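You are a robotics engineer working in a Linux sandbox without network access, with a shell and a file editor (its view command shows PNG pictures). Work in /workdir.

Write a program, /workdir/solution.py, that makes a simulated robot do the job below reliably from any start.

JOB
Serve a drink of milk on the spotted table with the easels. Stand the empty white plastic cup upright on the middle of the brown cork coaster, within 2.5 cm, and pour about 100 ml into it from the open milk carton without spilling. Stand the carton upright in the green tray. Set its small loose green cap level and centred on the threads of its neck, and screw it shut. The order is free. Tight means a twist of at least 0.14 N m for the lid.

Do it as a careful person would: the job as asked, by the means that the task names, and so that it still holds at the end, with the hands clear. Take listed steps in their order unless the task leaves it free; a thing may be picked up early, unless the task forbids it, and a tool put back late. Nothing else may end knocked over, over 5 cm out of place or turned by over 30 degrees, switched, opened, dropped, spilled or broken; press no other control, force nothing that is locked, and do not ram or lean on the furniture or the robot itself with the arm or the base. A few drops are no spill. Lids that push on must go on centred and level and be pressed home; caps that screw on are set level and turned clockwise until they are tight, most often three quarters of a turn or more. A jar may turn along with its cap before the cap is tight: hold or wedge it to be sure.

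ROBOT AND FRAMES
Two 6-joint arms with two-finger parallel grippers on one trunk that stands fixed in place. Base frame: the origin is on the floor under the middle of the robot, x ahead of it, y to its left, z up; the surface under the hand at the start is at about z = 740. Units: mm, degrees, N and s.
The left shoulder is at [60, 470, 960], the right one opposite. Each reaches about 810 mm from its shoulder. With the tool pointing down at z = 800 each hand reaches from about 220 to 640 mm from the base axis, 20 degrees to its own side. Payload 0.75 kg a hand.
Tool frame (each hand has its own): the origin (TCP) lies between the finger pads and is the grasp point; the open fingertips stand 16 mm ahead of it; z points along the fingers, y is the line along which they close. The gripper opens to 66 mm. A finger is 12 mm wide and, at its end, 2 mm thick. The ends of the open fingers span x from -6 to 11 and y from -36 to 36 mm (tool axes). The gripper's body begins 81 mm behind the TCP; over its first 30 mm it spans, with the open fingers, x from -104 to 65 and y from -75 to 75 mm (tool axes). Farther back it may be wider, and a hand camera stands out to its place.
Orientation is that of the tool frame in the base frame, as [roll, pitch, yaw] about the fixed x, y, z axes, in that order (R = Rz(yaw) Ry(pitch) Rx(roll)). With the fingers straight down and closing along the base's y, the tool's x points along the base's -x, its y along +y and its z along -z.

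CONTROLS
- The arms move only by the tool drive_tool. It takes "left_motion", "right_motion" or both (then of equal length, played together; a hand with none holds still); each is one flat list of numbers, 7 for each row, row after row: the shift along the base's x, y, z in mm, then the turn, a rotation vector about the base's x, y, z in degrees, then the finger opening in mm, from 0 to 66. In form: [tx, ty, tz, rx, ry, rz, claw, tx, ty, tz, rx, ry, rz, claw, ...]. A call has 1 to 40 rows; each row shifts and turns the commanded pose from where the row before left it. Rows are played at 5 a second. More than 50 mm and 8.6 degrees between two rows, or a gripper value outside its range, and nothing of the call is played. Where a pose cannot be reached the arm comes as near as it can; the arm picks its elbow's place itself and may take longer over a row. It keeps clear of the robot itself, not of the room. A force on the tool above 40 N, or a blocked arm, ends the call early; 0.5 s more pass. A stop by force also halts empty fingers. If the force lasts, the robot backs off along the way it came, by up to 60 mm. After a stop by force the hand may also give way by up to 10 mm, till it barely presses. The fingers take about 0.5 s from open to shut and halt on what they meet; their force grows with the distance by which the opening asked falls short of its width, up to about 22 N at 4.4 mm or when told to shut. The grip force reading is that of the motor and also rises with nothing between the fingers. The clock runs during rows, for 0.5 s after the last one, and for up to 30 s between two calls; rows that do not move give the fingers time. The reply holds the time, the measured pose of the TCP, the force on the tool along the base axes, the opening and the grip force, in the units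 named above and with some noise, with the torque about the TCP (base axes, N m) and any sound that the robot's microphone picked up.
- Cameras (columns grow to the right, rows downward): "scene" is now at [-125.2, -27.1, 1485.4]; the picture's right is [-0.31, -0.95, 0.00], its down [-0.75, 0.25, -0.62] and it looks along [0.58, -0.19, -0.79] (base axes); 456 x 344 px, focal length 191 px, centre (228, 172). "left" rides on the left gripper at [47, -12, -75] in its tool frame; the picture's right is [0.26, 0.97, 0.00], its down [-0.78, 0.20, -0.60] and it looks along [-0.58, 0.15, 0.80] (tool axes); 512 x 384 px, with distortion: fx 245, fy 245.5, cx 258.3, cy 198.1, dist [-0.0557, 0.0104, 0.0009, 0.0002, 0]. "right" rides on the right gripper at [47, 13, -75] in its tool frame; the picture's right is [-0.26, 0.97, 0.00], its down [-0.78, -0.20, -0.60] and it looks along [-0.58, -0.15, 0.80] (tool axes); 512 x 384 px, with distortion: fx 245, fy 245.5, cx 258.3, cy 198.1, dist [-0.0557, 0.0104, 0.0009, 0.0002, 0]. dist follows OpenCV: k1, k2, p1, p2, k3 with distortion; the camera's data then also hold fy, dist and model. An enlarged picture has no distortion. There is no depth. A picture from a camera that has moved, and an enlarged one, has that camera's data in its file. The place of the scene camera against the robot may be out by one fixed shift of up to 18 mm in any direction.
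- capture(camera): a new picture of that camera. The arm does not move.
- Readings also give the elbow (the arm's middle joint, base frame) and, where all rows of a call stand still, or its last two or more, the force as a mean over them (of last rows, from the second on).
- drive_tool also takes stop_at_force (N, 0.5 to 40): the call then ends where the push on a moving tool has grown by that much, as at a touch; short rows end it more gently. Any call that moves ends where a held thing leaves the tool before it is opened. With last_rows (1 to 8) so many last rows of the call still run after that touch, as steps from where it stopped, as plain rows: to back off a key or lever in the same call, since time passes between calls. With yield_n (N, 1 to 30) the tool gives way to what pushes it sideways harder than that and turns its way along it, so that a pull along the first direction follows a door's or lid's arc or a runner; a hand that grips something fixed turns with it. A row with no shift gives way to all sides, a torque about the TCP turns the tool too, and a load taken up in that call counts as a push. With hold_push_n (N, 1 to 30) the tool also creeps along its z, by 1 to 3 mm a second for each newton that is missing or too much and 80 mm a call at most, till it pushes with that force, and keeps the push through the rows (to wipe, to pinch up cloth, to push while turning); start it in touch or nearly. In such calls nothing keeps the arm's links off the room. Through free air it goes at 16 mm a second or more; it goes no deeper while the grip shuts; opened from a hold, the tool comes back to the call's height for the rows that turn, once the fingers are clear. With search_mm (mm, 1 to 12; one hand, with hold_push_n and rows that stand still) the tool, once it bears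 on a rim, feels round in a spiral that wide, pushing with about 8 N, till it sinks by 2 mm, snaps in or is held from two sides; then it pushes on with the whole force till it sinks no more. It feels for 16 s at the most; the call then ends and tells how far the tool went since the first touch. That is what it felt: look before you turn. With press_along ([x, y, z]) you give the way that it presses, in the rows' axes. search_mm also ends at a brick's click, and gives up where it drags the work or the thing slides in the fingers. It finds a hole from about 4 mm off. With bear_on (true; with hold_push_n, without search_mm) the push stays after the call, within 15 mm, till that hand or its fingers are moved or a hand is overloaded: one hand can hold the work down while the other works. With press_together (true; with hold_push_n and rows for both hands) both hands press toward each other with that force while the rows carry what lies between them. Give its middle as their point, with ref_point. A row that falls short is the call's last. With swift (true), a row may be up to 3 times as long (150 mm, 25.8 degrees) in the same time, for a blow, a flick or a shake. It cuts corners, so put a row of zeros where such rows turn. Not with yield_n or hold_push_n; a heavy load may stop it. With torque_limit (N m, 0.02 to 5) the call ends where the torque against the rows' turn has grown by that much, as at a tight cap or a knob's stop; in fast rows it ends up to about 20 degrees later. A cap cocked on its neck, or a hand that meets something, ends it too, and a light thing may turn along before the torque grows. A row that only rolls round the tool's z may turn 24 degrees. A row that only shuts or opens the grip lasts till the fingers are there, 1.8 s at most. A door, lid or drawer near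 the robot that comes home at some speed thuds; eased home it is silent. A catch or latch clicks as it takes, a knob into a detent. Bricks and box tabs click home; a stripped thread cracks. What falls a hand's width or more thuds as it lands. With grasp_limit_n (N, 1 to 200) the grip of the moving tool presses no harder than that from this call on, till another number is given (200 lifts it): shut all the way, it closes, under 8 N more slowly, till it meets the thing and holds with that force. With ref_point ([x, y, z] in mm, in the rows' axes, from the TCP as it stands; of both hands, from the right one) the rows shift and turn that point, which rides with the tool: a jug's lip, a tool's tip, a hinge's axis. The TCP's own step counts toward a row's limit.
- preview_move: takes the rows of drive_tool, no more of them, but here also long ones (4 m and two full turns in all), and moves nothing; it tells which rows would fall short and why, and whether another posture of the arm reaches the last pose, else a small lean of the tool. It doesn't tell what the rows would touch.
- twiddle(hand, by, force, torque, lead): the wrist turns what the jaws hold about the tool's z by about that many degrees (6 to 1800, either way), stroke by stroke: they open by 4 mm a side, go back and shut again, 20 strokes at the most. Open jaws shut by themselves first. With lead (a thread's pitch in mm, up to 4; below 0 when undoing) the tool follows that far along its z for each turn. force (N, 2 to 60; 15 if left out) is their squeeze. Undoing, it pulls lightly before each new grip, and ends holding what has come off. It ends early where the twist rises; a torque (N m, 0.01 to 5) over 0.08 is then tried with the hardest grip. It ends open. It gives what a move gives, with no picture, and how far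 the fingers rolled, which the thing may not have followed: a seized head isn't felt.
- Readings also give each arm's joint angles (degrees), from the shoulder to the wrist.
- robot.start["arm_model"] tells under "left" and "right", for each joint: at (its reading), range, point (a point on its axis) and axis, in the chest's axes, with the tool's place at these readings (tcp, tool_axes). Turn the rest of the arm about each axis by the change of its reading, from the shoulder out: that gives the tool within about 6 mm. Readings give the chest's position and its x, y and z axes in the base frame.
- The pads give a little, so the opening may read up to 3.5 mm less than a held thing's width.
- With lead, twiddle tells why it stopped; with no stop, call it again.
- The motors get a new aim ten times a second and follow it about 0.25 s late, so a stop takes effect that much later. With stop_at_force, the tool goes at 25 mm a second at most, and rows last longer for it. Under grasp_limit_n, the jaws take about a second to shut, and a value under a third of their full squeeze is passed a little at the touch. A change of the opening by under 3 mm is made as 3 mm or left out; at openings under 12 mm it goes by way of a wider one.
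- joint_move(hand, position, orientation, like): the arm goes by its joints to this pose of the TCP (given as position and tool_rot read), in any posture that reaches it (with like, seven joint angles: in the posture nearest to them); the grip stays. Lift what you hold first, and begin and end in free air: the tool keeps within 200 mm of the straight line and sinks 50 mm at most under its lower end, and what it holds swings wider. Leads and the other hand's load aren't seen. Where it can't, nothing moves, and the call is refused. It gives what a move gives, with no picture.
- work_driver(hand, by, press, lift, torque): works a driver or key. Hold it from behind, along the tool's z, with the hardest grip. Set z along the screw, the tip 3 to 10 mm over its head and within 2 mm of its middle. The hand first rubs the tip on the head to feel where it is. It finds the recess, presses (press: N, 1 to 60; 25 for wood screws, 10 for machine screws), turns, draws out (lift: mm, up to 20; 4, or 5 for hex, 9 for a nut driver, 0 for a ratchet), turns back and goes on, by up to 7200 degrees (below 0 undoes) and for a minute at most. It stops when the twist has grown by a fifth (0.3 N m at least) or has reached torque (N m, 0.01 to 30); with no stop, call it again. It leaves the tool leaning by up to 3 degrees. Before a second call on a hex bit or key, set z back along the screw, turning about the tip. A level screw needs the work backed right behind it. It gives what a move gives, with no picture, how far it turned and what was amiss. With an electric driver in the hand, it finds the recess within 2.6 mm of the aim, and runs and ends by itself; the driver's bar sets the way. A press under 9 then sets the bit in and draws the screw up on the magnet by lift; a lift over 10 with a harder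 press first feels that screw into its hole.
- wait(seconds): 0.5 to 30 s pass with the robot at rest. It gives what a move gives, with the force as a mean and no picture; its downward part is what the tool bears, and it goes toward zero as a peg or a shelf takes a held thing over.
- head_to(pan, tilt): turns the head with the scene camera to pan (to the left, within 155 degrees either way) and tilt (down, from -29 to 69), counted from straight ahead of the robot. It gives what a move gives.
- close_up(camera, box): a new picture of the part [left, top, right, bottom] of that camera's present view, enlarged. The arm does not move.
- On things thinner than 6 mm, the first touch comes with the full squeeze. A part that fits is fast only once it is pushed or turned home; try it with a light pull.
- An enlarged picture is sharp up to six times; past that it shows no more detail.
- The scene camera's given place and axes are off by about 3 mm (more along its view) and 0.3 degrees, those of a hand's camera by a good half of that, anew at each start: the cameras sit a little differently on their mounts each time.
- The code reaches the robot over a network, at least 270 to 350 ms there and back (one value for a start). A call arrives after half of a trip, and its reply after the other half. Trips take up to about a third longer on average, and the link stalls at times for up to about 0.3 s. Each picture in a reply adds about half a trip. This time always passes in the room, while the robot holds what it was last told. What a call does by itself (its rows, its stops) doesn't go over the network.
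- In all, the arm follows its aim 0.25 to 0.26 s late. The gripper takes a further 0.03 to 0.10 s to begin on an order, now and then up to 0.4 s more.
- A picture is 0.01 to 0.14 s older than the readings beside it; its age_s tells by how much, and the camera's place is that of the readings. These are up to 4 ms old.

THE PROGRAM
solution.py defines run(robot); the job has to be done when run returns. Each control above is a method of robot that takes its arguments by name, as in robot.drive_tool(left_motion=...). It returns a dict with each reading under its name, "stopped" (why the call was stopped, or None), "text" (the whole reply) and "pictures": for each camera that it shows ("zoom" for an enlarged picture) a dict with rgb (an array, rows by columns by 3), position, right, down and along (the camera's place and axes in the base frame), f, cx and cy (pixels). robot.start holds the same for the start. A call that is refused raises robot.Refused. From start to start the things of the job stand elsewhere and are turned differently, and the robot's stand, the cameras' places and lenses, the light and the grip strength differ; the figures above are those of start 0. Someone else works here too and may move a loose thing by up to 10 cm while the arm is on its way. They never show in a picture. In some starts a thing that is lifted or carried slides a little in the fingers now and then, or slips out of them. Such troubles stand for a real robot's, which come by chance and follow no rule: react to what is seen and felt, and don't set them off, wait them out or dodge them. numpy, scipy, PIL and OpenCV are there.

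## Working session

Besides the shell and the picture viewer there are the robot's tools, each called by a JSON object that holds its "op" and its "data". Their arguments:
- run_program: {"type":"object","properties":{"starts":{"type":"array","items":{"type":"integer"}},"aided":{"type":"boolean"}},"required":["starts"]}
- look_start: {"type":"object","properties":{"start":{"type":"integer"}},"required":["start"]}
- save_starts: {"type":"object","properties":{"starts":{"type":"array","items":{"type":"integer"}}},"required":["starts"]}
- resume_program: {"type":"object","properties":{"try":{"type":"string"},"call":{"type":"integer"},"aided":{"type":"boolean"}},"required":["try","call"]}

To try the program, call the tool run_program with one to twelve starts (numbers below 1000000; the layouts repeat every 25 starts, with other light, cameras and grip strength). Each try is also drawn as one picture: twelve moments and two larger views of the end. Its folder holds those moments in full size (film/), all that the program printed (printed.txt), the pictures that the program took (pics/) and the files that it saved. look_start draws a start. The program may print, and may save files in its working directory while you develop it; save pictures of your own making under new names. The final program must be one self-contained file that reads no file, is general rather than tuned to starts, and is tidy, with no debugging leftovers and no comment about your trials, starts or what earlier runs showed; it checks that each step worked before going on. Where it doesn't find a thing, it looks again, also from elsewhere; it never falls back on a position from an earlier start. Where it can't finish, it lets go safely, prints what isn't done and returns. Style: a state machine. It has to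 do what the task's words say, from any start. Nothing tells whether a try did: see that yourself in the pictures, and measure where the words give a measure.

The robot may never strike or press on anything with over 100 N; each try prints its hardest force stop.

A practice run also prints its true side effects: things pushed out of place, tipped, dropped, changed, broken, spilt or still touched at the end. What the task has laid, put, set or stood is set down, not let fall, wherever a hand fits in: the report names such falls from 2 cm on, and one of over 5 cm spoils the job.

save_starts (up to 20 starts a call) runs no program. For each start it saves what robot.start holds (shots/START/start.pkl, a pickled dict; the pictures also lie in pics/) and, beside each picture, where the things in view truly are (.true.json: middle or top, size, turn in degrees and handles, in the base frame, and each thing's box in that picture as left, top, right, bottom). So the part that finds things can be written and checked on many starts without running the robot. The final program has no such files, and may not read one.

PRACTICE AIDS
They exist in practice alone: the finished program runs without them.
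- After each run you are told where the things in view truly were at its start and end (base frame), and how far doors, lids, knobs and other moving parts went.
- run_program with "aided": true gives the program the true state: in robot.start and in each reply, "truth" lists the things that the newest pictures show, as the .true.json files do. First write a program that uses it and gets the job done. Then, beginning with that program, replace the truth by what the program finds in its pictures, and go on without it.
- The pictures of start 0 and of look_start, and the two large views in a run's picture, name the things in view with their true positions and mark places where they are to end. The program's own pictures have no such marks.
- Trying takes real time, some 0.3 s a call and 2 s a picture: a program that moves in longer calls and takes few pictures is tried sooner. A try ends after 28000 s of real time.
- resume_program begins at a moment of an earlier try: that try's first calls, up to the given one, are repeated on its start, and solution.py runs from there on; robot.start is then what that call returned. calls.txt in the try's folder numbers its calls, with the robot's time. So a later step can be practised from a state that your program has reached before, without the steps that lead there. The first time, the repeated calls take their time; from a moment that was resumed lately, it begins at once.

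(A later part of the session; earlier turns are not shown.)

```bash
cd /workdir && cat src/50_plan.py src/60_skills.py
```

```text
# ---------------------------------------------------------------- planning

class Grasp:
    """A way to hold a thing: the tool's pose and the way out in the thing's frame, and what the fingers do.

    On the way in, the hand's camera looks at `shape` before it goes to each of the `stops`: a part
    of the way, and how exactly to stand there. A thing that slides by more than `give` is taken anew.
    """

    def __init__(self, kind, tool, way, opening, force, widths, penalty, stops, shape=None):
        self.kind, self.tool, self.way = kind, tool, np.array(way, float)
        self.stops, self.shape, self.depth_doubt = stops, shape or kind, 2.0 * (kind is CARTON)
        self.give, self.sway = {CARTON: (14.0, 2.0), CUP: (16.0, 1.2), CAP: (3.5, 0.5)}[kind]
        self.opening, self.force, self.widths, self.penalty = opening, force, widths, penalty
        self.before = tool.shifted(way)

    def holds(self, opening):
        return self.widths[0] < opening < self.widths[1]


def rim_grasps(height):
    """Pinches of the cup's wall, leaning with it."""
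    grasps = []
    for side, pitch, flipped in product((1, -1), (80, 70), (True, False)):
        tool = Pose((-3, side * wall_radius(height), height), turn([-side * 6.5, 0, 0]) @ aimed((0, 0, 0), 0, pitch, flipped).R)
        penalty = 0.6 * (80 - pitch) + 2 * (not flipped)
        grasps.append(Grasp(CUP, tool, -58 * tool.R[:, 2], 32, 14, (0.8, 12), penalty, ((0.6, 2.5), (0, None))))
    return grasps


TOP_GRASPS = [Grasp(CARTON, aimed((0, 0, 165), 0, pitch, flipped), (0, 0, 65), 66, 200, (56, 62.2),
                    0.12 * abs(pitch - 75) + 1.5 * (not flipped), ((0.85, None), (0.75, 0.9), (0.45, None), (0, None)))
              for pitch, flipped in product((72, 88, 55, 38), (True, False))]
SIDE_GRASPS = [Grasp(CARTON, aimed((-7, 0, 97), 0, pitch), (-62, 0, 15), 66, 200, (56, 62.2), 0.1 * pitch, ((1, 1.3), (0.65, None), (0, None)), CARTON_BODY)
               for pitch in (5, 17, 29)]
EMPTY_CUP_GRASPS, FULL_CUP_GRASPS = rim_grasps(67), rim_grasps(73)
CAP_GRASPS = [Grasp(CAP, aimed((0, 0, 17.5), 0, 90), (0, 0, 40), 44, 19, (24, 30), 0, ((0.4, 1.2), (0, 1.2)))]

Load = namedtuple("Load", "grasp hold origin")
Pick = namedtuple("Pick", "merit arm grasp pose before at")
Slide = namedtuple("Slide", "merit poses end")
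Carry = namedtuple("Carry", "merit slide poses end")
Pour = namedtuple("Pour", "merit bonus heading side ready")

READY_TILT, FIRST_TILT, LEVEL_TILT, LAST_TILT = 66.0, 77.0, 91.0, 110.0
CAP_HEADINGS = (15, -10, 40)
BENDS = [(0, 0.5), (70, 0.5), (-70, 0.5), (0, 0.15), (0, 0.85), (140, 0.5), (-140, 0.5)]
CARTON_SKIN = np.concatenate([np.linspace(a, b, 12) for z in (0, *range(112, 193, 8))
                              for a, b in zip(rectangle(45, 30.5, z), np.roll(rectangle(45, 30.5, z), 1, 0))])


def best_of(options, enough=GOOD):
    """The first option that is good enough, else the best that will do at all, else None."""
    best = None
    for option in options:
        if option is not None and option[0] > (best[0] if best else LEAST):
            best = option
            if option[0] >= enough:
                break
    return best


def plan_picks(room, arms, pose, grasps):
    """All ways to take a thing where it stands, the best first. `pose` in each is turned to suit the grasp."""
    kind, picks = grasps[0].kind, []
    near = kind.name, "neck", "coaster", "carton" if pose.p[2] > TABLE + CARTON_TOP else "table"
    for arm, grasp, yaw in product(arms, grasps, range(0, 360, 20 if kind.round else 180)):
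        thing = pose @ Pose(R=about_z(yaw))
        for q in arm.postures(thing @ grasp.before):
            path = arm.line(q, thing @ grasp.tool, step=24)
            merit = room.merit(arm, path, grasp.opening, near=near)
            if merit > LEAST:
                picks.append(Pick(merit, arm, grasp, thing, q, path[-1]))
    return sorted(picks, key=lambda pick: pick.grasp.penalty - pick.merit - 0.03 * pick.arm.ease(pick.at))


def lifting(arm, q):
    """How easily the arm lifts the carton from a posture."""
    rise = arm.line(q, arm.tool(q).shifted(45 * UP), step=24)
    return arm.reserve(rise + [rise[-1] - (0, 1, 0, 0, 0, 0)]) if rise else -np.inf


def plan_slide(room, arm, q, load, other):
    """How to draw a carton that stands too far out over the table, until the arm can lift it; or None."""
    start = arm.tool(q)

    def ways():
        yield Slide(lifting(arm, q), [], q)
        for distance, swerve in product((35, 70, 105), (0, 25, -25, 50, -50)):
            end = start.shifted(distance * about_z(heading_of(arm.chain.shoulder - start.p) + swerve)[:, 0] + 3 * UP)
            path = arm.line(q, end, step=24)
            if path:
                skin = [arm.tool(stop).apply(load) for stop in (path[len(path) // 2], path[-1])]
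                yield Slide(min(room.merit(arm, path, 60, near=("table",), other=other), room.floor_gap(np.concatenate(skin)),
                                arm.reserve(path, lifted=False), lifting(arm, path[-1])), [end], path[-1])

    return best_of(ways(), FAIR)


def plan_carry(room, arm, q, kind, hold, goal, other=None):
    """The lowest clear way for a held thing to a goal pose; `hold` is the tool's pose in the thing's frame."""
    load, slide = hold.local(surface(kind)), Slide(AMPLE, [], q)
    if kind is CARTON and arm.tool(q).apply(load)[:, 2].min() < TABLE + 15:
        slide = plan_slide(room, arm, q, load, other)
        if slide is None:
            return None
    ends = arm.tool(slide.end), goal @ hold
    across = np.cross(UP, ends[1].p - ends[0].p)
    across /= max(length(across), 1e-9)
    had = room.gaps(arm, [slide.end], 60, load, near=("table", "coaster"))[0]

    def ways():
        for height in (22, 45, 72, 108, 150, 228):
            high, over = (end.shifted(max(0, TABLE + height - end.apply(load)[:, 2].min()) * UP) for end in ends)
            rise = arm.line(slide.end, high, step=24)
            for bend, turned in BENDS if rise and arm.postures(over) else ():
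                middle = Pose((high.p + over.p) / 2 + bend * across, high.towards(over, turned).R)
                way = arm.line(rise[-1], middle, over, step=24)
                merit = room.merit(arm, way, 60, load, other=other, had=had)
                fall = merit > LEAST and arm.line(way[-1], ends[1], step=24)
                if fall:
                    merit = min(merit, slide.merit, room.merit(arm, rise + fall, 60, near=("table", "coaster"), other=other),
                                arm.reserve(rise + way + fall) if kind is CARTON else AMPLE)
                    yield Carry(merit, slide.poses, [high, middle, over], fall[-1])

    return best_of(ways(), min(GOOD + 2, slide.merit))


def in_tray(tray, carton, margin=0.0):
    return bool(np.all(np.abs(tray.local(CARTON.corners(carton))[:, :2]) < np.array([100, 80]) - margin))


def tray_spots(tray, most_yaw=105):
    """Poses for the carton that leave room to the tray's walls."""
    for yaw, x, y in product(range(0, most_yaw + 1, 15), (0, -18, 18, -36, 36), (0, -15, 15, -30, 30)):
        spot = standing(*(tray.p[:2] + (x, y)), TABLE + TRAY_FLOOR, yaw)
        if in_tray(tray, spot, 12):
            yield spot


def table_spots(room, at):
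    """Poses for the carton on the table between tray and coaster, out of the cup's way."""
    room, skin = room.changed(CARTON), surface(CARTON)
    across = np.linspace(at[TRAY].p, at[COASTER].p, 21)[8:15, :2]
    for yaw, x in product(range(0, 106, 15), (0, -30, 30, -60, 60, -90, 90, -120)):
        spots = [standing(*(place + (x, 0)), TABLE, yaw) for place in across]
        spots = [spot for spot in spots if room.floor_gap(spot.apply(skin)) > GOOD - 2 and length((spot.p - at[CUP].p)[:2]) > 130]
        yield from spots[:1] + spots[2:][-1:]


def spout(cup, pour, tilt):
    """The tilted carton's pose: its lip over the cup, its body just clear of the rim and well above the table."""
    R = about_z(pour.heading) @ about_y(tilt) @ about_z(-pour.side)
    lip = LIP_RADIUS * about_z(pour.side)[:, 0] + NECK_TOP * UP
    pose = Pose(cup.p - 8 * about_z(pour.heading)[:, 0] - R @ lip, R)
    points = pose.apply(CARTON_SKIN) - cup.p
    off_rim = np.maximum(length(points[:, :2]) - CUP_RADIUS - 6, 0)
    return pose.shifted(max(np.max(CUP_HEIGHT + 10 - 1.5 * off_rim - points[:, 2]), 70 - points[:, 2].min()) * UP)


def shadowed(eye, points, balls):
    """Which points have a ball in their line of sight."""
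    return np.any(length(np.cross(balls[:, None, :3] - eye, unit(points - eye))) < balls[:, 3:] + 3, 0)


def plan_pours(room, arm, hold, cup, scene):
    """All ways to tilt the carton over the cup with the milk's level in view, the best first.

    The bonus goes to a short fall of the milk, and to a carton whose top the scene camera sees.
    """
    load, eye, pours = hold.local(surface(CARTON)), scene.pose.p, []
    wall = far_wall(cup, eye, np.array([35.0, 52.0])).reshape(-1, 3)
    for heading, side in product(range(40, 290, 10), (90, -90, 75, -75, 60, -60)):
        pour = Pour(0, 0, heading, side, None)
        for q in arm.postures(spout(cup, pour, READY_TILT) @ hold):
            poses = [spout(cup, pour, tilt) for tilt in (FIRST_TILT, 92, LAST_TILT)]
            blocked = np.any([hidden(scene, wall, [CARTON.corners(pose, 4)]) for pose in poses], 0)
            path = arm.line(q, *[pose @ hold for pose in poses], step=24) if blocked.mean() < 0.4 else None
            merit = room.merit(arm, path, 60, load, near=("cup",))
            if merit > LEAST:
                balls = np.concatenate([arm.balls(stop, 60) for stop in (path[-1], path[-4])])
                blocked |= shadowed(eye, wall, balls)
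                top = poses[1].apply(circle(30, CARTON_TOP, 12))
                seen = (1 - shadowed(eye, top, balls).mean()) * (poses[1].R[:, 2] @ unit(eye - top[0]) > 0.12)
                fall = poses[1].apply(NECK_TOP * UP)[2] - LIP_RADIUS - cup.p[2] - CUP_HEIGHT
                pours.append(Pour(min(merit, arm.reserve(path + path[::-1]), AMPLE - 45 * blocked.mean()),
                                  0.2 * (56 - fall) + 2.5 * seen, heading, side, q))
    return sorted((pour for pour in pours if pour.merit > LEAST), key=lambda pour: -worth(pour, AMPLE) - 0.02 * pour.merit)


def worth(pour, merit):
    return min(pour.merit, merit, GOOD) + pour.bonus


def plan_way_to_pour(room, arm, q, hold, cup, pours):
    """The best of the pours that the carton can be carried to from posture q, as (merit, pour, carry), or None."""
    def ways():
        for pour in [pour for pour in pours if pour.ready[4] * q[4] > 0][:5]:
            carry = plan_carry(room, arm, q, CARTON, hold, spout(cup, pour, READY_TILT))
            if carry and np.abs(carry.end - pour.ready).max() < 5:
                yield worth(pour, carry.merit), pour, carry

    return best_of(ways())


def plan_serving(room, arm, spots, cup, scene, reach=lambda spot: (AMPLE,)):
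    """A side pick of the carton, at one of the spots, that leads to a pour: (merit, pick, how it gets there), or None."""
    empty = room.changed(CARTON).changed(CUP, cup)
    pours = {grasp: plan_pours(empty, arm, grasp.tool, cup, scene) for grasp in SIDE_GRASPS}

    def promise(pick):
        return min(pick.merit, max((worth(pour, AMPLE) for pour in pours[pick.grasp] if pour.ready[4] * pick.at[4] > 0), default=0))

    def ways():
        picks = [pick for spot in spots for pick in plan_picks(empty.changed(CARTON, spot), [arm], spot, SIDE_GRASPS) if promise(pick)]
        for pick in sorted(picks, key=lambda pick: pick.grasp.penalty - min(promise(pick), lifting(arm, pick.at)) - 0.03 * arm.ease(pick.at))[:60]:
            move = reach(pick.pose)
            if move:
                way = plan_way_to_pour(empty, arm, pick.at, pick.grasp.tool, cup, pours[pick.grasp])
                yield way and (min(pick.merit, move[0], way[1].merit, way[2].merit), pick, move)

    return best_of(islice(ways(), 15))


def plan_move(room, picks, goals, other=None):
    """The best pick and the goal to which it carries a thing, as (merit, pick, goal), or None."""
    def ways():
        for pick in picks:
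            arm, grasp, empty = pick.arm, pick.grasp, room.changed(pick.grasp.kind)
            for goal in goals(pick.pose):
                for q in arm.postures(goal @ grasp.before):
                    merit = q[4] * pick.at[4] > 0 and empty.merit(arm, arm.line(q, goal @ grasp.tool, step=24), near=("table", "coaster"))
                    if merit > LEAST:
                        carry = plan_carry(empty, arm, pick.at, grasp.kind, grasp.tool, goal, other)
                        yield carry and (min(pick.merit, carry.merit, merit), pick, goal)

    return best_of(islice(ways(), 8))


def carton_picks(room, arms, pose):
    """The ways to take the carton and move it, best from above."""
    picks = plan_picks(room, arms, pose, TOP_GRASPS) + plan_picks(room, arms, pose, SIDE_GRASPS)
    merits = {id(pick): plan_slide(room.changed(CARTON), pick.arm, pick.at, pick.grasp.tool.local(surface(CARTON)), None) for pick in picks}
    return sorted((pick for pick in picks if merits[id(pick)]), key=lambda pick: -min(merits[id(pick)].merit, pick.merit, GOOD))


def either_way(spots):
    return [spot @ Pose(R=about_z(yaw)) for spot in spots for yaw in (0, 180)]


def plan_staging(room, arms, at, cup, scene):
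    """A move of the carton to where the right hand can take it to pour: (merit, pick, goal), or None."""
    picks = carton_picks(room, arms, at[CARTON])
    plans = (plan_serving(room, arms[0], spots, cup, scene, lambda spot: plan_move(room, picks, lambda _: either_way([spot])))
             for spots in (tray_spots(at[TRAY]), table_spots(room, at)))
    serving = best_of(plans, FAIR + 2)
    return serving and (serving[0], *serving[2][1:])


def plan_storing(room, arms, at):
    """Any move of the carton into the tray: (merit, pick, goal), or None."""
    spots = either_way(tray_spots(at[TRAY], 165))
    return plan_move(room, carton_picks(room, arms, at[CARTON]), lambda pose: sorted(spots, key=lambda spot: abs(wrap(spot.yaw - pose.yaw)))[::5])


def over_neck(carton):
    """Poses for the cap from which it goes straight down onto the neck."""
    return [standing(*carton.apply((NECK_TOP + 20) * UP), heading) for heading in CAP_HEADINGS]


def waiting_places(tray):
    """Poses in which the cap waits, beside the tray, while the carton is stood there."""
    return [standing(*(tray.p + offset), heading) for offset in ((-20, 200, 275), (20, 150, 310)) for heading in CAP_HEADINGS]


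def capping_merit(room, arms, carton, q):
    """How much room the left hand has to turn the cap while the right one holds the carton in posture q."""
    right, left = arms
    above = left.postures(over_neck(carton)[0] @ CAP_GRASPS[0].tool)
    if not above:
        return -np.inf
    seated = left.chain.solve(left.chain.tool(above[0]).shifted(-25 * UP), above[0])
    rolls = [np.r_[seated[:5], roll] for roll in range(-180, 180, 20)]
< truncated lines 286-298 >
...ight.ease(q), merit, spot))
    stands = sorted((stand for stand in stands if stand[1] > LEAST), key=lambda stand: -stand[0])[:12]
    ways = ((merit, plan_carry(room, right, start, CARTON, hold, spot, other), spot) for _, merit, spot in stands)
    return best_of((carry and (min(merit, carry.merit), carry, spot) for merit, carry, spot in ways),
                   min(GOOD, max((stand[1] for stand in stands), default=0)) - 2)


# ---------------------------------------------------------------- looking and handling

class Eyes:
    """Keeps track of where the things stand."""

    SURE = {CARTON: 0.55, CUP: 0.5, TRAY: 0.35, COASTER: 0.35, CAP: 0.55}

    def __init__(self, robot):
        self.robot, self.cloth, self.at = robot, Cloth(), {}
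        self.arms = self.right, self.left = Arm(robot, "right"), Arm(robot, "left")
        self.scene = self.furniture = None

    @property
    def room(self):
        room = self.furniture
        for kind, pose in self.at.items():
            room = room.changed(kind, pose)
        return room

    def zoom(self, point, radius):
        reply = self.robot.close_up(camera="scene", box=self.scene.box(np.array(point, float), radius))
        return View(reply["pictures"]["zoom"]).placed(self.scene.pose)

    def zoom_on(self, kind, pose):
        return self.zoom(pose.apply(kind.level * UP), length(kind.half[:2]))

    def overview(self):
        return [self.zoom((430, y, TABLE), 250) for y in (260, -260)]

    def sight(self, arm):
        """A picture from a hand's camera, by which its readings are corrected as well."""
        picture = self.robot.capture(camera=arm.side)["pictures"][arm.side]
        if not arm.load or arm.load.grasp.kind is CAP:
            arm.sight(picture, self.cloth)
        return arm.view(picture)

    def hiders(self, kind, arms=True):
        """The tall things that may stand in front of this one, and the arms that hang over it."""
        poses = {**{arm.load.grasp.kind: arm.carried for arm in self.arms if arm.load}, **self.at}
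        taller = {CARTON: (), CUP: (CARTON,)}.get(kind, (CARTON, CUP))
        hulls = [hull for arm in self.arms if arms for hull in arm.hulls()] + [self.furniture.brink] * arms
        return hulls + [tall.corners(poses[tall], 1) for tall in taller if tall in poses]

    def in_sight(self, kind):
        """The share of a thing's outline that nothing hides from the scene camera."""
        outline = self.at[kind].apply(silhouette(kind.parts[0][0], self.scene, self.at[kind])[0])
        return 1 - hidden(self.scene, outline, self.hiders(kind)).mean()

    def level(self, kind, pose):
        """The height on which a thing stands at that place."""
        for support, top in ((TRAY, TRAY_FLOOR), (COASTER, COASTER_HEIGHT)):
            if kind not in (TRAY, COASTER) and support in self.at:
                if np.all(np.abs(self.at[support].local(pose.p)[:2]) < support.half[:2]):
                    return TABLE + top
        return TABLE

    def confirm(self, kind, guess, enough, view=None):
        """Takes the thing's pose from a close view of the guessed place, if enough of its outline shows there."""
        pose = standing(*guess.p[:2], self.level(kind, guess), guess.yaw)
        pose, share = kind.fit(pose, [view or self.zoom_on(kind, pose)], hiders=self.hiders(kind, view is None))
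        if share > enough:
            self.at[kind] = pose
        return share > enough

    def search(self, kind, views, by_hand=False, enough=0.0):
        """Looks for a thing all over the table or, if it had a place, round that."""
        def possible(points):
            near = length((points - self.at[kind].p)[..., :2]) < 140 if kind in self.at else True
            return near & self.furniture.vacant(points)

        found = kind.search(views, self.hiders(kind, not by_hand), possible)
        return found is not None and self.confirm(kind, found[0], max(self.SURE[kind], enough), views[0] if by_hand else None)

    def find(self, kind):
        """Looks for a thing where it was, then elsewhere. One whose place is hidden has stayed, unless it shows plainly."""
        if kind not in self.at:
            return self.search(kind, self.overview())
        sight = self.in_sight(kind)
        if sight > 0.3 and self.confirm(kind, self.at[kind], (self.SURE[kind] + 0.12) * min(sight / 0.8, 1)):
            return True
        return self.search(kind, self.overview(), enough=0.55 * (sight < 0.45)) or sight < 0.45

    def still_there(self, kind):
        """Raises if the thing is seen elsewhere than it was; tells whether it was found at all."""
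        before, found = self.at[kind], self.find(kind)
        if length(self.at[kind].p - before.p) > 8:
            raise Trouble(f"the {kind.name} has been moved")
        return found

    def check_load(self, arm):
        """Makes sure that the hand still has its load, and learns from the hand's camera how that lies; tells whether it could."""
        grasp = arm.load.grasp
        if not arm.holds:
            raise Trouble(f"the {grasp.kind.name} has slipped out")
        view = self.sight(arm)
        if grasp in SIDE_GRASPS:
            pose, share = CARTON_BODY.fit(arm.carried, [view], (6, 2, 0, 0, 6, 0))
            pose = pose if share > 0.25 else arm.carried
            arm.learn(pose @ Pose(-flap_shift(view, pose) * UP))
            return share > 0.25
        pose, share = grasp.kind.refit(arm.carried, view, (4, 4, 4, grasp.sway, grasp.sway, 2 * (not grasp.kind.round)))
        arm.learn(pose if share > 0.4 else arm.carried)
        return share > 0.4

    def check_carton(self, arm, view):
        """Learns from afar how far the carton has slid lengthwise, which its long edges don't tell the hand's camera.

        Along the line of sight the likeliest place is taken. What is left across the carton lies with the arm's readings.
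        """
        expected, top = arm.carried, CARTON_TOP * UP
        pose, share = CARTON.refit(expected, view, (3, 3, 6, 0.5, 0.5, 0.5), arm.hulls())
        shift, sight = expected.local(pose.apply(top)) - top, top - expected.local(view.pose.p)
        weighted = sight * (1, 1, 0.1)
        shift -= sight * (weighted @ shift) / (weighted @ sight)
        if share > 0.27:
            arm.learn(expected @ Pose(shift[2] * UP))
        if share > 0.6 and length(shift[:2]) > 2:
            arm.align(expected.R[:, :2] @ shift[:2])
        return share > 0.27


class Hands(Eyes):
    """Moves the arms about, takes things and sets them down."""

    PARKING = {"right": (250, -560, 1080), "left": (230, 400, 1080)}
    LOOKOUTS = {"right": [(320, -260, 1040), (240, -80, 1020)], "left": [(220, 220, 1040), (260, 80, 1020)]}

    def other(self, arm):
        """The other arm and its load, as balls."""
        other = self.left if arm is self.right else self.right
        aloft = other.load and other.load.grasp.kind not in self.at
        load = other.carried.apply(surface(other.load.grasp.kind)) if aloft else np.zeros((0, 3))
        return np.r_[other.balls(other.q, other.opening), np.c_[load, np.full(len(load), 5.0)]]

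    def free(self):
        return [arm for arm in self.arms if not arm.load]

    @staticmethod
    def swing(arm, q):
        """Goes straight to a posture; rows can't steer a straight wrist, so that stretch is left to joint moves."""
        path = np.linspace(arm.q, q, 30)
        straight = np.flatnonzero(abs(path[:, 4]) < 16)
        if len(straight):
            first, last = max(straight[0] - 1, 0), min(straight[-1] + 1, len(path) - 1)
            if first:
                arm.follow(path[:first + 1], 1.15)
            for stop in np.linspace(path[first], path[last], int(np.abs(path[last] - path[first])[:3].max() / 35) + 2)[1:]:
                arm.jump(stop)
            path = path[last:]
        if len(path) > 1:
            arm.follow(path, 1.15)

    def travel(self, arm, goal, target=None):
        """Takes an empty hand to a posture. Bound for a `target`, it stops short to check on that and on its readings."""
        route = self.room.route(arm, goal, self.other(arm))
        if route is None:
            raise Trouble("no free way for the arm")
        for q in route[:-1]:
            self.swing(arm, q)
        if target:
            pose, there = arm.tool(goal), arm.balls(goal, 0)[:, :3]
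            far = [q for q in np.linspace(arm.q, goal, 60)[5:] if length(arm.balls(q, 0)[:, :3] - there).max() > 70]
            if far:
                self.swing(arm, far[-1])
                self.sight(arm)
                goal = arm.chain.solve(pose.shifted(-arm.error[6:]), goal)
            if self.at[target].p[2] < TABLE + CARTON_TOP:
                self.still_there(target)
        self.swing(arm, goal)

    def hover(self, arm, point):
        """Takes an empty hand, pointing down, to a place high above the table."""
        pose = aimed(point, 0, 90)
        if not arm.postures(pose):
            raise Trouble("the arm does not reach there")
        if length(arm.pose.gap(pose)) > 30:
            self.travel(arm, max(arm.postures(pose), key=lambda q: q[4]))

    def park(self):
        for arm in self.free()[::-1]:
            self.hover(arm, self.PARKING[arm.side])

    def lookouts(self, arm):
        """Places for a hand to look from: first over what the carton hides from the scene camera."""
        if CARTON not in self.at:
            return self.LOOKOUTS[arm.side]
        x, y, _ = self.scene.on_level(self.scene.project(self.at[CARTON].apply(0.7 * CARTON_TOP * UP)), TABLE)
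        return [(x - back, y + aside, 1040) for back, aside in ((35, 0), (90, -100), (90, 100))] + self.LOOKOUTS[arm.side]

    def look_round(self, kind):
        """Looks for a thing with the free hands' cameras."""
        for arm in (self.free() if kind is not CAP else self.free()[::-1]):
            for point in self.lookouts(arm):
                with suppress(Trouble):
                    self.hover(arm, point)
                    if self.search(kind, [self.sight(arm)], by_hand=True, enough=0.6 * (kind is CUP)):
                        break
            self.park()
            if kind in self.at:
                return
        raise Trouble(f"the {kind.name} can't be found")

    def aim(self, arm, grasp, pose):
        """The pose of a thing as the hand's camera sees it from close by. From the side, other edges compete with the carton's."""
        kind, view = grasp.kind, self.sight(arm)
        doubt = 5, 5, grasp.depth_doubt, 0, 0, 2 * (not kind.round)
        fits = [grasp.shape.fit(pose, [view], doubt, (9, 6, 4, 2.5, 1.5, 1.5))]
        if grasp in SIDE_GRASPS:
            fits += [grasp.shape.fit(pose @ Pose((0, aside, 0)), [view], doubt, (2.5, 1.5, 1.5)) for aside in range(-6, 7, 2)]
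        seen, share = max(fits, key=lambda fit: fit[1] - 0.02 * abs(pose.local(fit[0].p)[0]))
        if share < 0.35:
            raise Trouble(f"the {kind.name} is not in front of the hand")
        return seen

    def take(self, pick):
        """Grips a thing where it stands. A grasp that fails ranks lower from then on."""
        arm, grasp, pose = pick.arm, pick.grasp, pick.pose
        arm.claw = grasp.opening
        grasp.penalty += 5
        self.travel(arm, pick.before, grasp.kind)
        arm.exit = arm.pose, grasp.opening
        for part, within in grasp.stops:
            pose = self.aim(arm, grasp, pose)
            stop = pose @ grasp.tool.shifted(part * grasp.way)
            arm.go(stop, speed=0.35, within=within)
            if length(arm.pose.p - stop.p) > 7.5:
                raise Trouble(f"the fingers did not get round the {grasp.kind.name}")
        arm.grip(0, grasp.force)
        if not grasp.holds(arm.opening):
            raise Trouble(f"the {grasp.kind.name} is not between the fingers")
        if grasp.kind is CARTON:
            self.still_there(CARTON)
        grasp.penalty -= 5
        arm.load, arm.exit, self.at[grasp.kind] = Load(grasp, pose.inverse() @ arm.pose, pose), None, pose

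    def check_hold(self, arm):
        """Checks the load; tells whether it lies about as it was taken, which a carton held by its sides has to show."""
        seen = self.check_load(arm)
        if arm.load.grasp not in SIDE_GRASPS:
            return True
        return self.check_carton(arm, self.zoom_on(CARTON, arm.carried)) or seen

    def carry(self, arm, carry):
        """Lifts the load and carries it on; one that doesn't come up well is put back."""
        kind, slide = arm.load.grasp.kind, arm.slide
        stood = self.at.pop(kind, None)
        for pose in carry.slide:
            arm.go(pose, speed=0.25, free=False)
        if stood:
            arm.load = arm.load._replace(origin=standing(*arm.carried.p[:2], self.level(kind, arm.carried), arm.carried.yaw))
        arm.go(carry.poses[0], speed=0.4, within=5)
        weak = arm.pose.p[2] < carry.poses[0].p[2] - 10
        if weak:
            arm.strength = min(arm.strength, arm.burden(arm.q)) - 0.3
            arm.relax()
        firm = self.check_hold(arm) and not arm.slipping
        if stood and kind is not CAP and (weak or not firm):
            arm.leniency += 0.15
            self.set_down(arm, arm.load.origin)
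            self.release(arm)
            raise Trouble(f"the {kind.name} did not come up with the hand")
        arm.go(*[pose.shifted(max(arm.slide - slide, 0) * UP) for pose in carry.poses[1:]], speed=0.7)
        self.check_hold(arm)

    def carry_to(self, arm, goals):
        """Carries the load to above the first goal that there is a good way to; returns that goal."""
        grasp, hold, _ = arm.load
        room = self.room.changed(grasp.kind)
        ways = ((plan_carry(room, arm, arm.q, grasp.kind, hold, goal, self.other(arm)), goal) for goal in goals)
        best = best_of(carry and (carry.merit, carry, goal) for carry, goal in ways)
        if best is None:
            raise Trouble(f"no free way for the {grasp.kind.name}")
        self.carry(arm, best[1])
        return best[2]

    def set_down(self, arm, goal):
        """Lowers the load onto a place below it. The carton is felt to stand; a light thing would give way first."""
        kind, tool = arm.load.grasp.kind, goal @ arm.load.hold
        arm.go(tool.shifted(9 * UP), speed=0.35)
        if kind is not CARTON:
            arm.go(tool.shifted(-0.5 * UP), speed=0.25, free=False)
        elif not arm.lower(arm.carried.p[2] - goal.p[2], 5.0):
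            raise Trouble("the carton finds nothing to stand on")
        arm.relax()
        self.at[kind] = standing(*arm.carried.p[:2], goal.p[2], arm.carried.yaw)

    def release(self, arm):
        """Opens the hand and backs it out the way it came."""
        if arm.load:
            grasp = arm.load.grasp
            arm.load, arm.exit = None, (arm.pose @ grasp.tool.inverse() @ grasp.before, grasp.opening)
        if arm.exit:
            (pose, opening), arm.exit = arm.exit, None
            arm.grip(opening)
            arm.go(pose, speed=0.4)
```

```bash
cd /workdir && cat src/70_job.py; sed -n 283,302p src/50_plan.py
```

```text
# ---------------------------------------------------------------- the job

class Job(Hands):
    """The state machine. Each state is a method that returns the next one; `choose` goes by what is seen."""

    DRINK, ENOUGH, FLOW, TIGHT = 100.0, 92.0, 2.8, 0.22

    def __init__(self, robot):
        super().__init__(robot)
        self.gauge = self.goal = None
        self.milk = self.cup_share = self.turned = 0.0
        self.staged = self.served = self.seated = self.shut = False

    def work(self):
        state, visits = self.begin, Counter()
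        while state and visits[state] < (60 if state in (self.choose, self.survey, self.recover) else 8):
            visits[state] += 1
            try:
                state = state()
            except Exception as trouble:
                print(f"{state.__name__}: {trouble}")
                visits[state] += 11 * (state in (self.survey, self.recover))
                state = self.recover
        self.wind_up()

    def off_centre(self):
        return length((self.at[CUP].p - self.at[COASTER].p)[:2])

    def holding(self, kind):
        return next((arm for arm in self.arms if arm.load and arm.load.grasp.kind is kind), None)

    def supported(self, arm):
        """Whether a hand's load would stay where it is without the hand."""
        return arm.load.grasp.kind in self.at or arm.load.grasp.kind is CAP and self.seated

    # ---- finding out what is to do

    def begin(self):
        """Ties cameras and arms to the cloth, clears the view, and maps the furniture."""
        pictures = self.robot.start["pictures"]
        if self.scene is None and self.cloth.locate([View(pictures["scene"])], 1.0, 14):
            for arm in self.arms:
                arm.sight(pictures[arm.side], self.cloth)
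        for arm in self.arms:
            arm.jump(arm.chain.solve(aimed(self.PARKING[arm.side], 0, 90), arm.q))
        self.robot.head_to(pan=0, tilt=50)
        self.scene = View(self.robot.capture(camera="scene")["pictures"]["scene"])
        views = self.overview()
        located = self.cloth.locate(views, 1.0, 17)
        if located is None:
            raise Trouble("the spotted table is not in view")
        self.scene = self.scene.placed(located[0])
        views = [view.placed(located[0]) for view in views]
        for arm in self.arms:
            self.sight(arm)
        self.furniture = Room()
        self.furniture.put_robot(find_platform(views[0]))
        self.search(CARTON, views)
        for number, easel in enumerate(find_easels(views, self.hiders(CUP, arms=False))):
            self.furniture.put_easel(number, *easel)
        for kind in KINDS[1:]:
            self.search(kind, views)
        for kind in KINDS:
            if kind not in self.at:
                self.look_round(kind)
        return self.choose

    def survey(self):
        """Finds all things anew that no hand holds."""
        self.park()
        held = [arm.load.grasp.kind for arm in self.arms if arm.load]
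        for kind in KINDS:
            if kind not in held and not (kind is CAP and self.find_cap_on_neck()) and not self.find(kind):
                self.at.pop(kind, None)
                self.look_round(kind)
        return self.choose

    def find_cap_on_neck(self):
        """Looks whether the cap, once it has left the table, sits on the neck."""
        if CARTON in self.at and (self.seated or CAP not in self.at):
            self.at.pop(CAP, None)
            self.seated = shows_cap(self.zoom_on(CARTON, self.at[CARTON]), self.at[CARTON])
            self.shut &= self.seated
            if self.seated and not self.shut:
                self.at[CAP] = standing(*self.at[CARTON].apply((NECK_TOP - 6) * UP))
        return self.seated

    def choose(self):
        cup_placed = CUP in self.at and self.off_centre() < (22 if self.milk else 14)
        cup_ready = cup_placed or self.milk > 0
        carton_placed = CARTON in self.at and in_tray(self.at[TRAY], self.at[CARTON], 2)
        arm, has_cap = self.holding(CARTON), self.holding(CAP)
        if self.holding(CUP):
            return self.set_cup
        if arm and (self.goal or not self.served and (arm.slipping or not cup_ready)):
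            return self.put_carton_down()
        if not self.served:
            if arm:
                return self.pour
            return self.stage_carton if not self.staged else self.take_carton if cup_ready else self.take_cup
        if not (self.seated or has_cap):
            return self.take_cap
        if arm:
            if not carton_placed:
                return self.stand_carton
            if self.shut:
                return self.let_go
            return self.take_cap if not has_cap else self.screw_cap if self.seated else self.seat_cap
        if not self.shut:
            return self.take_carton
        if not cup_placed:
            return self.take_cup
        return None if carton_placed else self.store_carton

    def put_carton_down(self):
        return self.let_go if CARTON in self.at else self.set_carton

    def recover(self):
        """Frees the hands whose loads are gone or need no hand, and takes a loose cap out of the carton's way."""
        for arm in self.arms[::-1]:
            arm.read(self.robot.wait(seconds=0.5))
            if not arm.holds or self.supported(arm):
                arm.slack = arm.unloaded_slack = np.zeros(6)
                self.release(arm)
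            elif arm.load.grasp.kind is CAP:
                self.carry_to(arm, waiting_places(self.at[TRAY]))
        return self.survey if self.furniture else self.begin

    # ---- moving the carton: that clears the cup's way, and turns the carton for the pouring hand

    def stage_carton(self):
        """Moves the carton if that makes it easier to move the cup and to pour."""
        room, cup = self.room, self.at[CUP] if self.milk else self.at[COASTER].at_height(TABLE + COASTER_HEIGHT)
        plans = [plan_serving(room, self.right, [self.at[CARTON]], cup, self.scene)]
        if self.off_centre() > 14 and not self.milk:
            plans.append(self.plan_cup())
        merit = min(plan[0] if plan else 0 for plan in plans) - 5 * (min(map(self.in_sight, (CUP, COASTER))) < 0.8)
        move = merit < GOOD and plan_staging(room, self.free(), self.at, cup, self.scene)
        if move and move[0] > merit + 2:
            return self.move_carton(move)
        self.staged = True
        return self.choose if merit > LEAST else self.store_carton

    def store_carton(self):
        move = plan_storing(self.room, self.free(), self.at)
        if move is None:
            raise Trouble("no way to move the carton")
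        return self.move_carton(move)

    def move_carton(self, move):
        _, pick, self.goal = move
        self.take(pick)
        return self.set_carton

    def free_places(self, load, goal=None):
        """Where a load can be put: at its goal or else where it came from; failing that, in the tray or near by."""
        kind, room = load.grasp.kind, self.room.changed(load.grasp.kind)
        places = [goal or load.origin, *islice(tray_spots(self.at[TRAY], 360), 0, None, 13),
                  *(load.origin.shifted(shift).at_height(TABLE) for shift in circle(90, 0, 8))]
        return [place for place in places if room.floor_gap(place.apply(surface(kind))) > 4]

    def set_carton(self):
        arm = self.holding(CARTON)
        goal = self.carry_to(arm, self.free_places(arm.load, self.goal))
        self.still_there(TRAY)
        self.set_down(arm, goal)
        self.staged = True
        return self.let_go

    # ---- the cup

    def cup_goals(self, cup):
        return [standing(*self.at[COASTER].p[:2], TABLE + COASTER_HEIGHT, cup.yaw + swivel) for swivel in (0, -40, 40)]

    def plan_cup(self):
        grasps = FULL_CUP_GRASPS if self.milk else EMPTY_CUP_GRASPS
        return plan_move(self.room, plan_picks(self.room, self.free(), self.at[CUP], grasps), self.cup_goals)

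    def take_cup(self):
        move = self.plan_cup()
        if (move is None or move[0] < FAIR) and not in_tray(self.at[TRAY], self.at[CARTON]):
            return self.store_carton
        if move is None:
            raise Trouble("no way to move the cup")
        self.take(move[1])
        return self.set_cup

    def set_cup(self):
        arm = self.holding(CUP)
        self.find(COASTER)
        goal = self.carry_to(arm, self.cup_goals(arm.carried))
        self.still_there(COASTER)
        self.set_down(arm, goal)
        return self.let_go

    # ---- the milk

    def take_carton(self):
        """Takes the carton by its sides: to pour from it, or to hold it while it is capped."""
        room, carton = self.room, self.at[CARTON]
        if self.served:
            picks = plan_picks(room, [self.right], carton, SIDE_GRASPS)[:4]
            plan = best_of(((min(pick.merit, self.capping_prospect(pick)), pick) for pick in picks), FAIR)
        else:
            plan = plan_serving(room, self.right, [carton], self.at[CUP], self.scene)
        if plan is None:
            return self.stage_carton
        self.goal = None
        self.take(plan[1])
        return self.choose

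    def capping_prospect(self, pick):
        if in_tray(self.at[TRAY], pick.pose, 2):
            return capping_merit(self.room, self.arms, pick.pose, pick.at)
        plan = plan_standing(self.room, self.arms, self.at[TRAY], pick.at, pick.grasp, pick.grasp.tool, self.other(self.right))
        return plan[0] if plan else 0

    def pour(self):
        arm, room = self.right, self.room.changed(CARTON)
        cup, hold = self.at[CUP], arm.load.hold
        way = plan_way_to_pour(room, arm, arm.q, hold, cup, plan_pours(room, arm, hold, cup, self.scene))
        if way is None:
            self.staged = False
            return self.put_carton_down()
        _, pour, carry = way
        self.carry(arm, carry)
        if not arm.slipping:
            if not self.still_there(CUP):
                raise Trouble("the cup is not to be seen")
            try:
                self.fill(pour)
            finally:
                if arm.holds:
                    arm.go(*[spout(cup, pour, tilt) @ arm.load.hold for tilt in (FIRST_TILT, READY_TILT)], speed=0.6)
        return self.choose

    def watch_cup(self, view):
        """Follows the cup's small shifts under the stream; raises if it has left its place."""
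        cup, share = CUP.fit(self.at[CUP], [view], hiders=[CARTON.corners(self.right.carried, 3)])
        if share < 0.68 * self.cup_share or share > 0.35 and length(cup.p - self.at[CUP].p) > 8:
            raise Trouble("the cup has left its place")
        self.at[CUP], self.cup_share = cup if share > 0.35 else self.at[CUP], share

    def tilt_to(self, pour, tilt, speed=0.4):
        """Tilts the carton over the cup and looks: where the cup is, how the carton lies in the hand, and how much milk there is."""
        arm = self.right
        self.cup_share *= abs(tilt - arm.carried.tilt) < 4 and tilt > READY_TILT
        arm.go(spout(self.at[CUP], pour, tilt) @ arm.load.hold, speed=speed)
        view = self.zoom(self.at[CUP].p + 95 * UP, 66)
        self.watch_cup(view)
        self.check_load(arm)
        self.check_carton(arm, view)
        hiders = [CARTON.corners(arm.carried, 3), *arm.hulls()]
        if tilt <= READY_TILT and not self.milk:
            self.gauge = Gauge(self.at[CUP], view, hiders)
        return self.gauge.read(self.at[CUP], view, hiders)

    def fill(self, pour):
        """Tilts on by small steps, keeps the flow to a thin stream, stops ahead of the mark, and reads the level at rest."""
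        tilt, flow = FIRST_TILT, 0.0
        self.milk = self.tilt_to(pour, READY_TILT) or self.milk
        for _ in range(120):
            since = self.right.time
            seen = self.tilt_to(pour, tilt)
            span = self.right.time - since
            if self.milk:
                surprise = np.clip(seen - self.milk - flow * span, -10, 20) if seen else 0.0
                self.milk, flow = self.milk + flow * span + 0.7 * surprise, max(flow + 0.4 * surprise / span, 0)
            elif seen:
                self.milk, flow = seen, np.clip(seen / 8, 2.5, 4) * (1 + (tilt < LEVEL_TILT))
            dry = tilt >= LAST_TILT and flow < 0.5
            if self.milk + (0.5 + span / 2) * flow > self.DRINK or dry:
                levels = [self.tilt_to(pour, tilt - back, speed=1.0) for back in (14, 11, 8)]
                self.milk, flow = np.median([level for level in levels if level] or seen), 0.0
                self.served = self.milk > self.ENOUGH or dry
                if self.served:
                    return
            else:
                step = np.clip(0.35 + 0.15 * (self.FLOW - flow), 0, 1) if self.milk else 0.9 if tilt < LEVEL_TILT else 0.45
                tilt = min(tilt + step, LAST_TILT)
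        raise Trouble("the cup does not fill")

    def stand_carton(self):
        arm = self.right
        if self.left.load:
            self.carry_to(self.left, waiting_places(self.at[TRAY]))
        self.find(TRAY)
        plan = plan_standing(self.room, self.arms, self.at[TRAY], arm.q, arm.load.grasp, arm.load.hold, self.other(arm))
        if plan is None:
            return self.put_carton_down()
        self.carry(arm, plan[1])
        self.still_there(TRAY)
        self.set_down(arm, plan[2])
        if not self.find(CARTON):
            self.release(arm)
            raise Trouble("the carton does not stand as it should")
        return self.choose

    # ---- the cap

    def take_cap(self):
        """Takes the cap where it sits on the neck, or from the table before the carton crowds it."""
        if not self.seated and not self.find(CAP):
            raise Trouble("the cap is not to be seen")
        picks = plan_picks(self.room, [self.left], self.at[CAP], CAP_GRASPS)
        if self.seated:
            plan = best_of((pick.merit, pick) for pick in picks)
        else:
            plan = plan_move(self.room, picks, lambda _: waiting_places(self.at[TRAY])[::2], self.other(self.left))
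        if plan is None:
            raise Trouble("no way to take the cap")
        self.take(plan[1])
        return self.choose

    def measure_cap(self):
        """Sees cap and neck from two sides; returns the shift that would lay the cap's rim on the neck's."""
        arm = self.left
        views = [self.sight(arm), self.zoom_on(CARTON, self.at[CARTON].shifted(20 * UP))]
        cap, share = CAP.fit(arm.carried, views, (4, 4, 4, 0.5, 0.5, 0))
        carton, carton_share = CARTON.fit(self.at[CARTON], views, (4, 4, 4, 1, 1, 2), hiders=[CAP.corners(cap)])
        if share < 0.3 or carton_share < 0.3:
            raise Trouble("cap and neck are not both to be seen")
        arm.load, self.at[CARTON] = arm.load._replace(hold=cap.inverse() @ arm.pose), carton
        return carton.apply(NECK_TOP * UP) - cap.p

    def seat_cap(self):
        """Lays the cap on the threads: it has to come to rest below the neck's rim."""
        arm = self.left
        self.find(CARTON)
        self.carry_to(arm, over_neck(self.at[CARTON]))
        level = aimed((0, 0, 0), arm.carried.yaw, 90).R
        for _ in range(4):
            for height in (12, 4):
                arm.go(Pose(self.measure_cap() + arm.pose.p + height * UP, level), speed=0.3, within=0.8)
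            arm.lower(9, 3.0)
            miss = self.measure_cap()
            if miss[2] > 2.5 and length(miss[:2]) < 3:
                self.seated, self.turned = True, 0.0
                return self.screw_cap
            arm.go(arm.pose.shifted(14 * UP), speed=0.3)
        raise Trouble("the cap does not go onto the threads")

    def regrip_cap(self):
        """Takes the seated cap anew, at the full depth and with the wrist turned back."""
        arm = self.left
        arm.relax()
        arm.grip(arm.load.grasp.opening - 6)
        arm.roll(min(arm.read_q[5] - 90, 0))
        if arm.slide > 1.5:
            arm.go(arm.pose.shifted(-arm.slide * UP), speed=0.2, within=0.8)
            arm.load = arm.load._replace(hold=arm.load.grasp.tool)
        arm.grip(0, arm.load.grasp.force)

    def screw_cap(self):
        """Turns the cap until its twist says tight twice running. One that binds at once is cocked, and is set anew."""
        arm, twists = self.left, [0.0, 0.0]
        self.at.pop(CAP, None)
        while min(twists[-2:]) < self.TIGHT and twists[-1] < 1.7 * self.TIGHT:
            if self.turned > 900 or not arm.holds:
                self.seated = False
                raise Trouble("the cap does not get tight")
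            travel = arm.read_q[5] - arm.chain.low[5] - 12
            if travel < 10 or arm.slipping:
                self.regrip_cap()
            else:
                step = min(travel, 45 if self.turned < 180 and twists[-1] < 0.1 else 12 if twists[-1] < 0.18 else 7)
                arm.roll(step)
                self.turned += step
                twists.append(arm.twist)
        if self.turned < 130:
            arm.roll(-self.turned - 30)
            self.seated = False
            raise Trouble("the cap is cocked")
        self.shut = True
        return self.let_go

    # ---- the end

    def let_go(self):
        for arm in self.arms[::-1]:
            if arm.load and self.supported(arm):
                arm.relax()
                self.release(arm)
        self.goal = None
        return self.survey

    def wind_up(self):
        """Puts down what is still held, and tells what is not done."""
        for arm in sorted(self.arms, key=lambda arm: arm.holds and not self.supported(arm)):
            try:
                if arm.holds and not self.supported(arm):
                    self.set_down(arm, self.carry_to(arm, self.free_places(arm.load)))
                self.release(arm)
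                self.hover(arm, self.PARKING[arm.side])
            except Exception as trouble:
                print(f"the {arm.side} hand could not be freed: {trouble}")
        known = self.at.keys()
        done = {"the cup is not on the coaster": {CUP, COASTER} <= known and self.off_centre() < 25,
                f"the cup holds only {self.milk:.0f} ml": self.milk > self.ENOUGH,
                "the carton is not in the tray": {CARTON, TRAY} <= known and in_tray(self.at[TRAY], self.at[CARTON]),
                "the cap is not screwed on": self.shut}
        missing = [words for words, true in done.items() if not true]
        print("Not done: " + "; ".join(missing) if missing else f"Done: {self.milk:.0f} ml served, carton shut and in the tray.")


def run(robot):
    Job(robot).work()
        return -np.inf
    seated = left.chain.solve(left.chain.tool(above[0]).shifted(-25 * UP), above[0])
    rolls = [np.r_[seated[:5], roll] for roll in range(-180, 180, 20)]
    return min(room.gaps(left, rolls, 38, near=("carton", "neck"), other=right.balls(q, 60)).min(), 2 * left.ease(above[0]))


def plan_standing(room, arms, tray, start, grasp, hold, other):
    """A carry of the carton from the posture `start` to where in the tray it can be capped: (merit, carry, spot), or None."""
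    right, room, stands = arms[0], room.changed(CARTON), []
    for spot in tray_spots(tray):
        there = room.changed(CARTON, spot)
        for q in right.postures(spot @ hold):
            merit = there.merit(right, right.line(q, (spot @ hold).shifted(spot.R @ grasp.way), step=24), near=("carton", "table"))
            if merit > LEAST and q[4] * start[4] > 0:
                merit = min(merit, capping_merit(there, arms, spot, q), right.reserve([q, q]), GOOD + 6)
                stands.append((merit + 0.03 * right.ease(q), merit, spot))
    stands = sorted((stand for stand in stands if stand[1] > LEAST), key=lambda stand: -stand[0])[:12]
    ways = ((merit, plan_carry(room, right, start, CARTON, hold, spot, other), spot) for _, merit, spot in stands)
    return best_of((carry and (min(merit, carry.merit), carry, spot) for merit, carry, spot in ways),
                   min(GOOD, max((stand[1] for stand in stands), default=0)) - 2)
```

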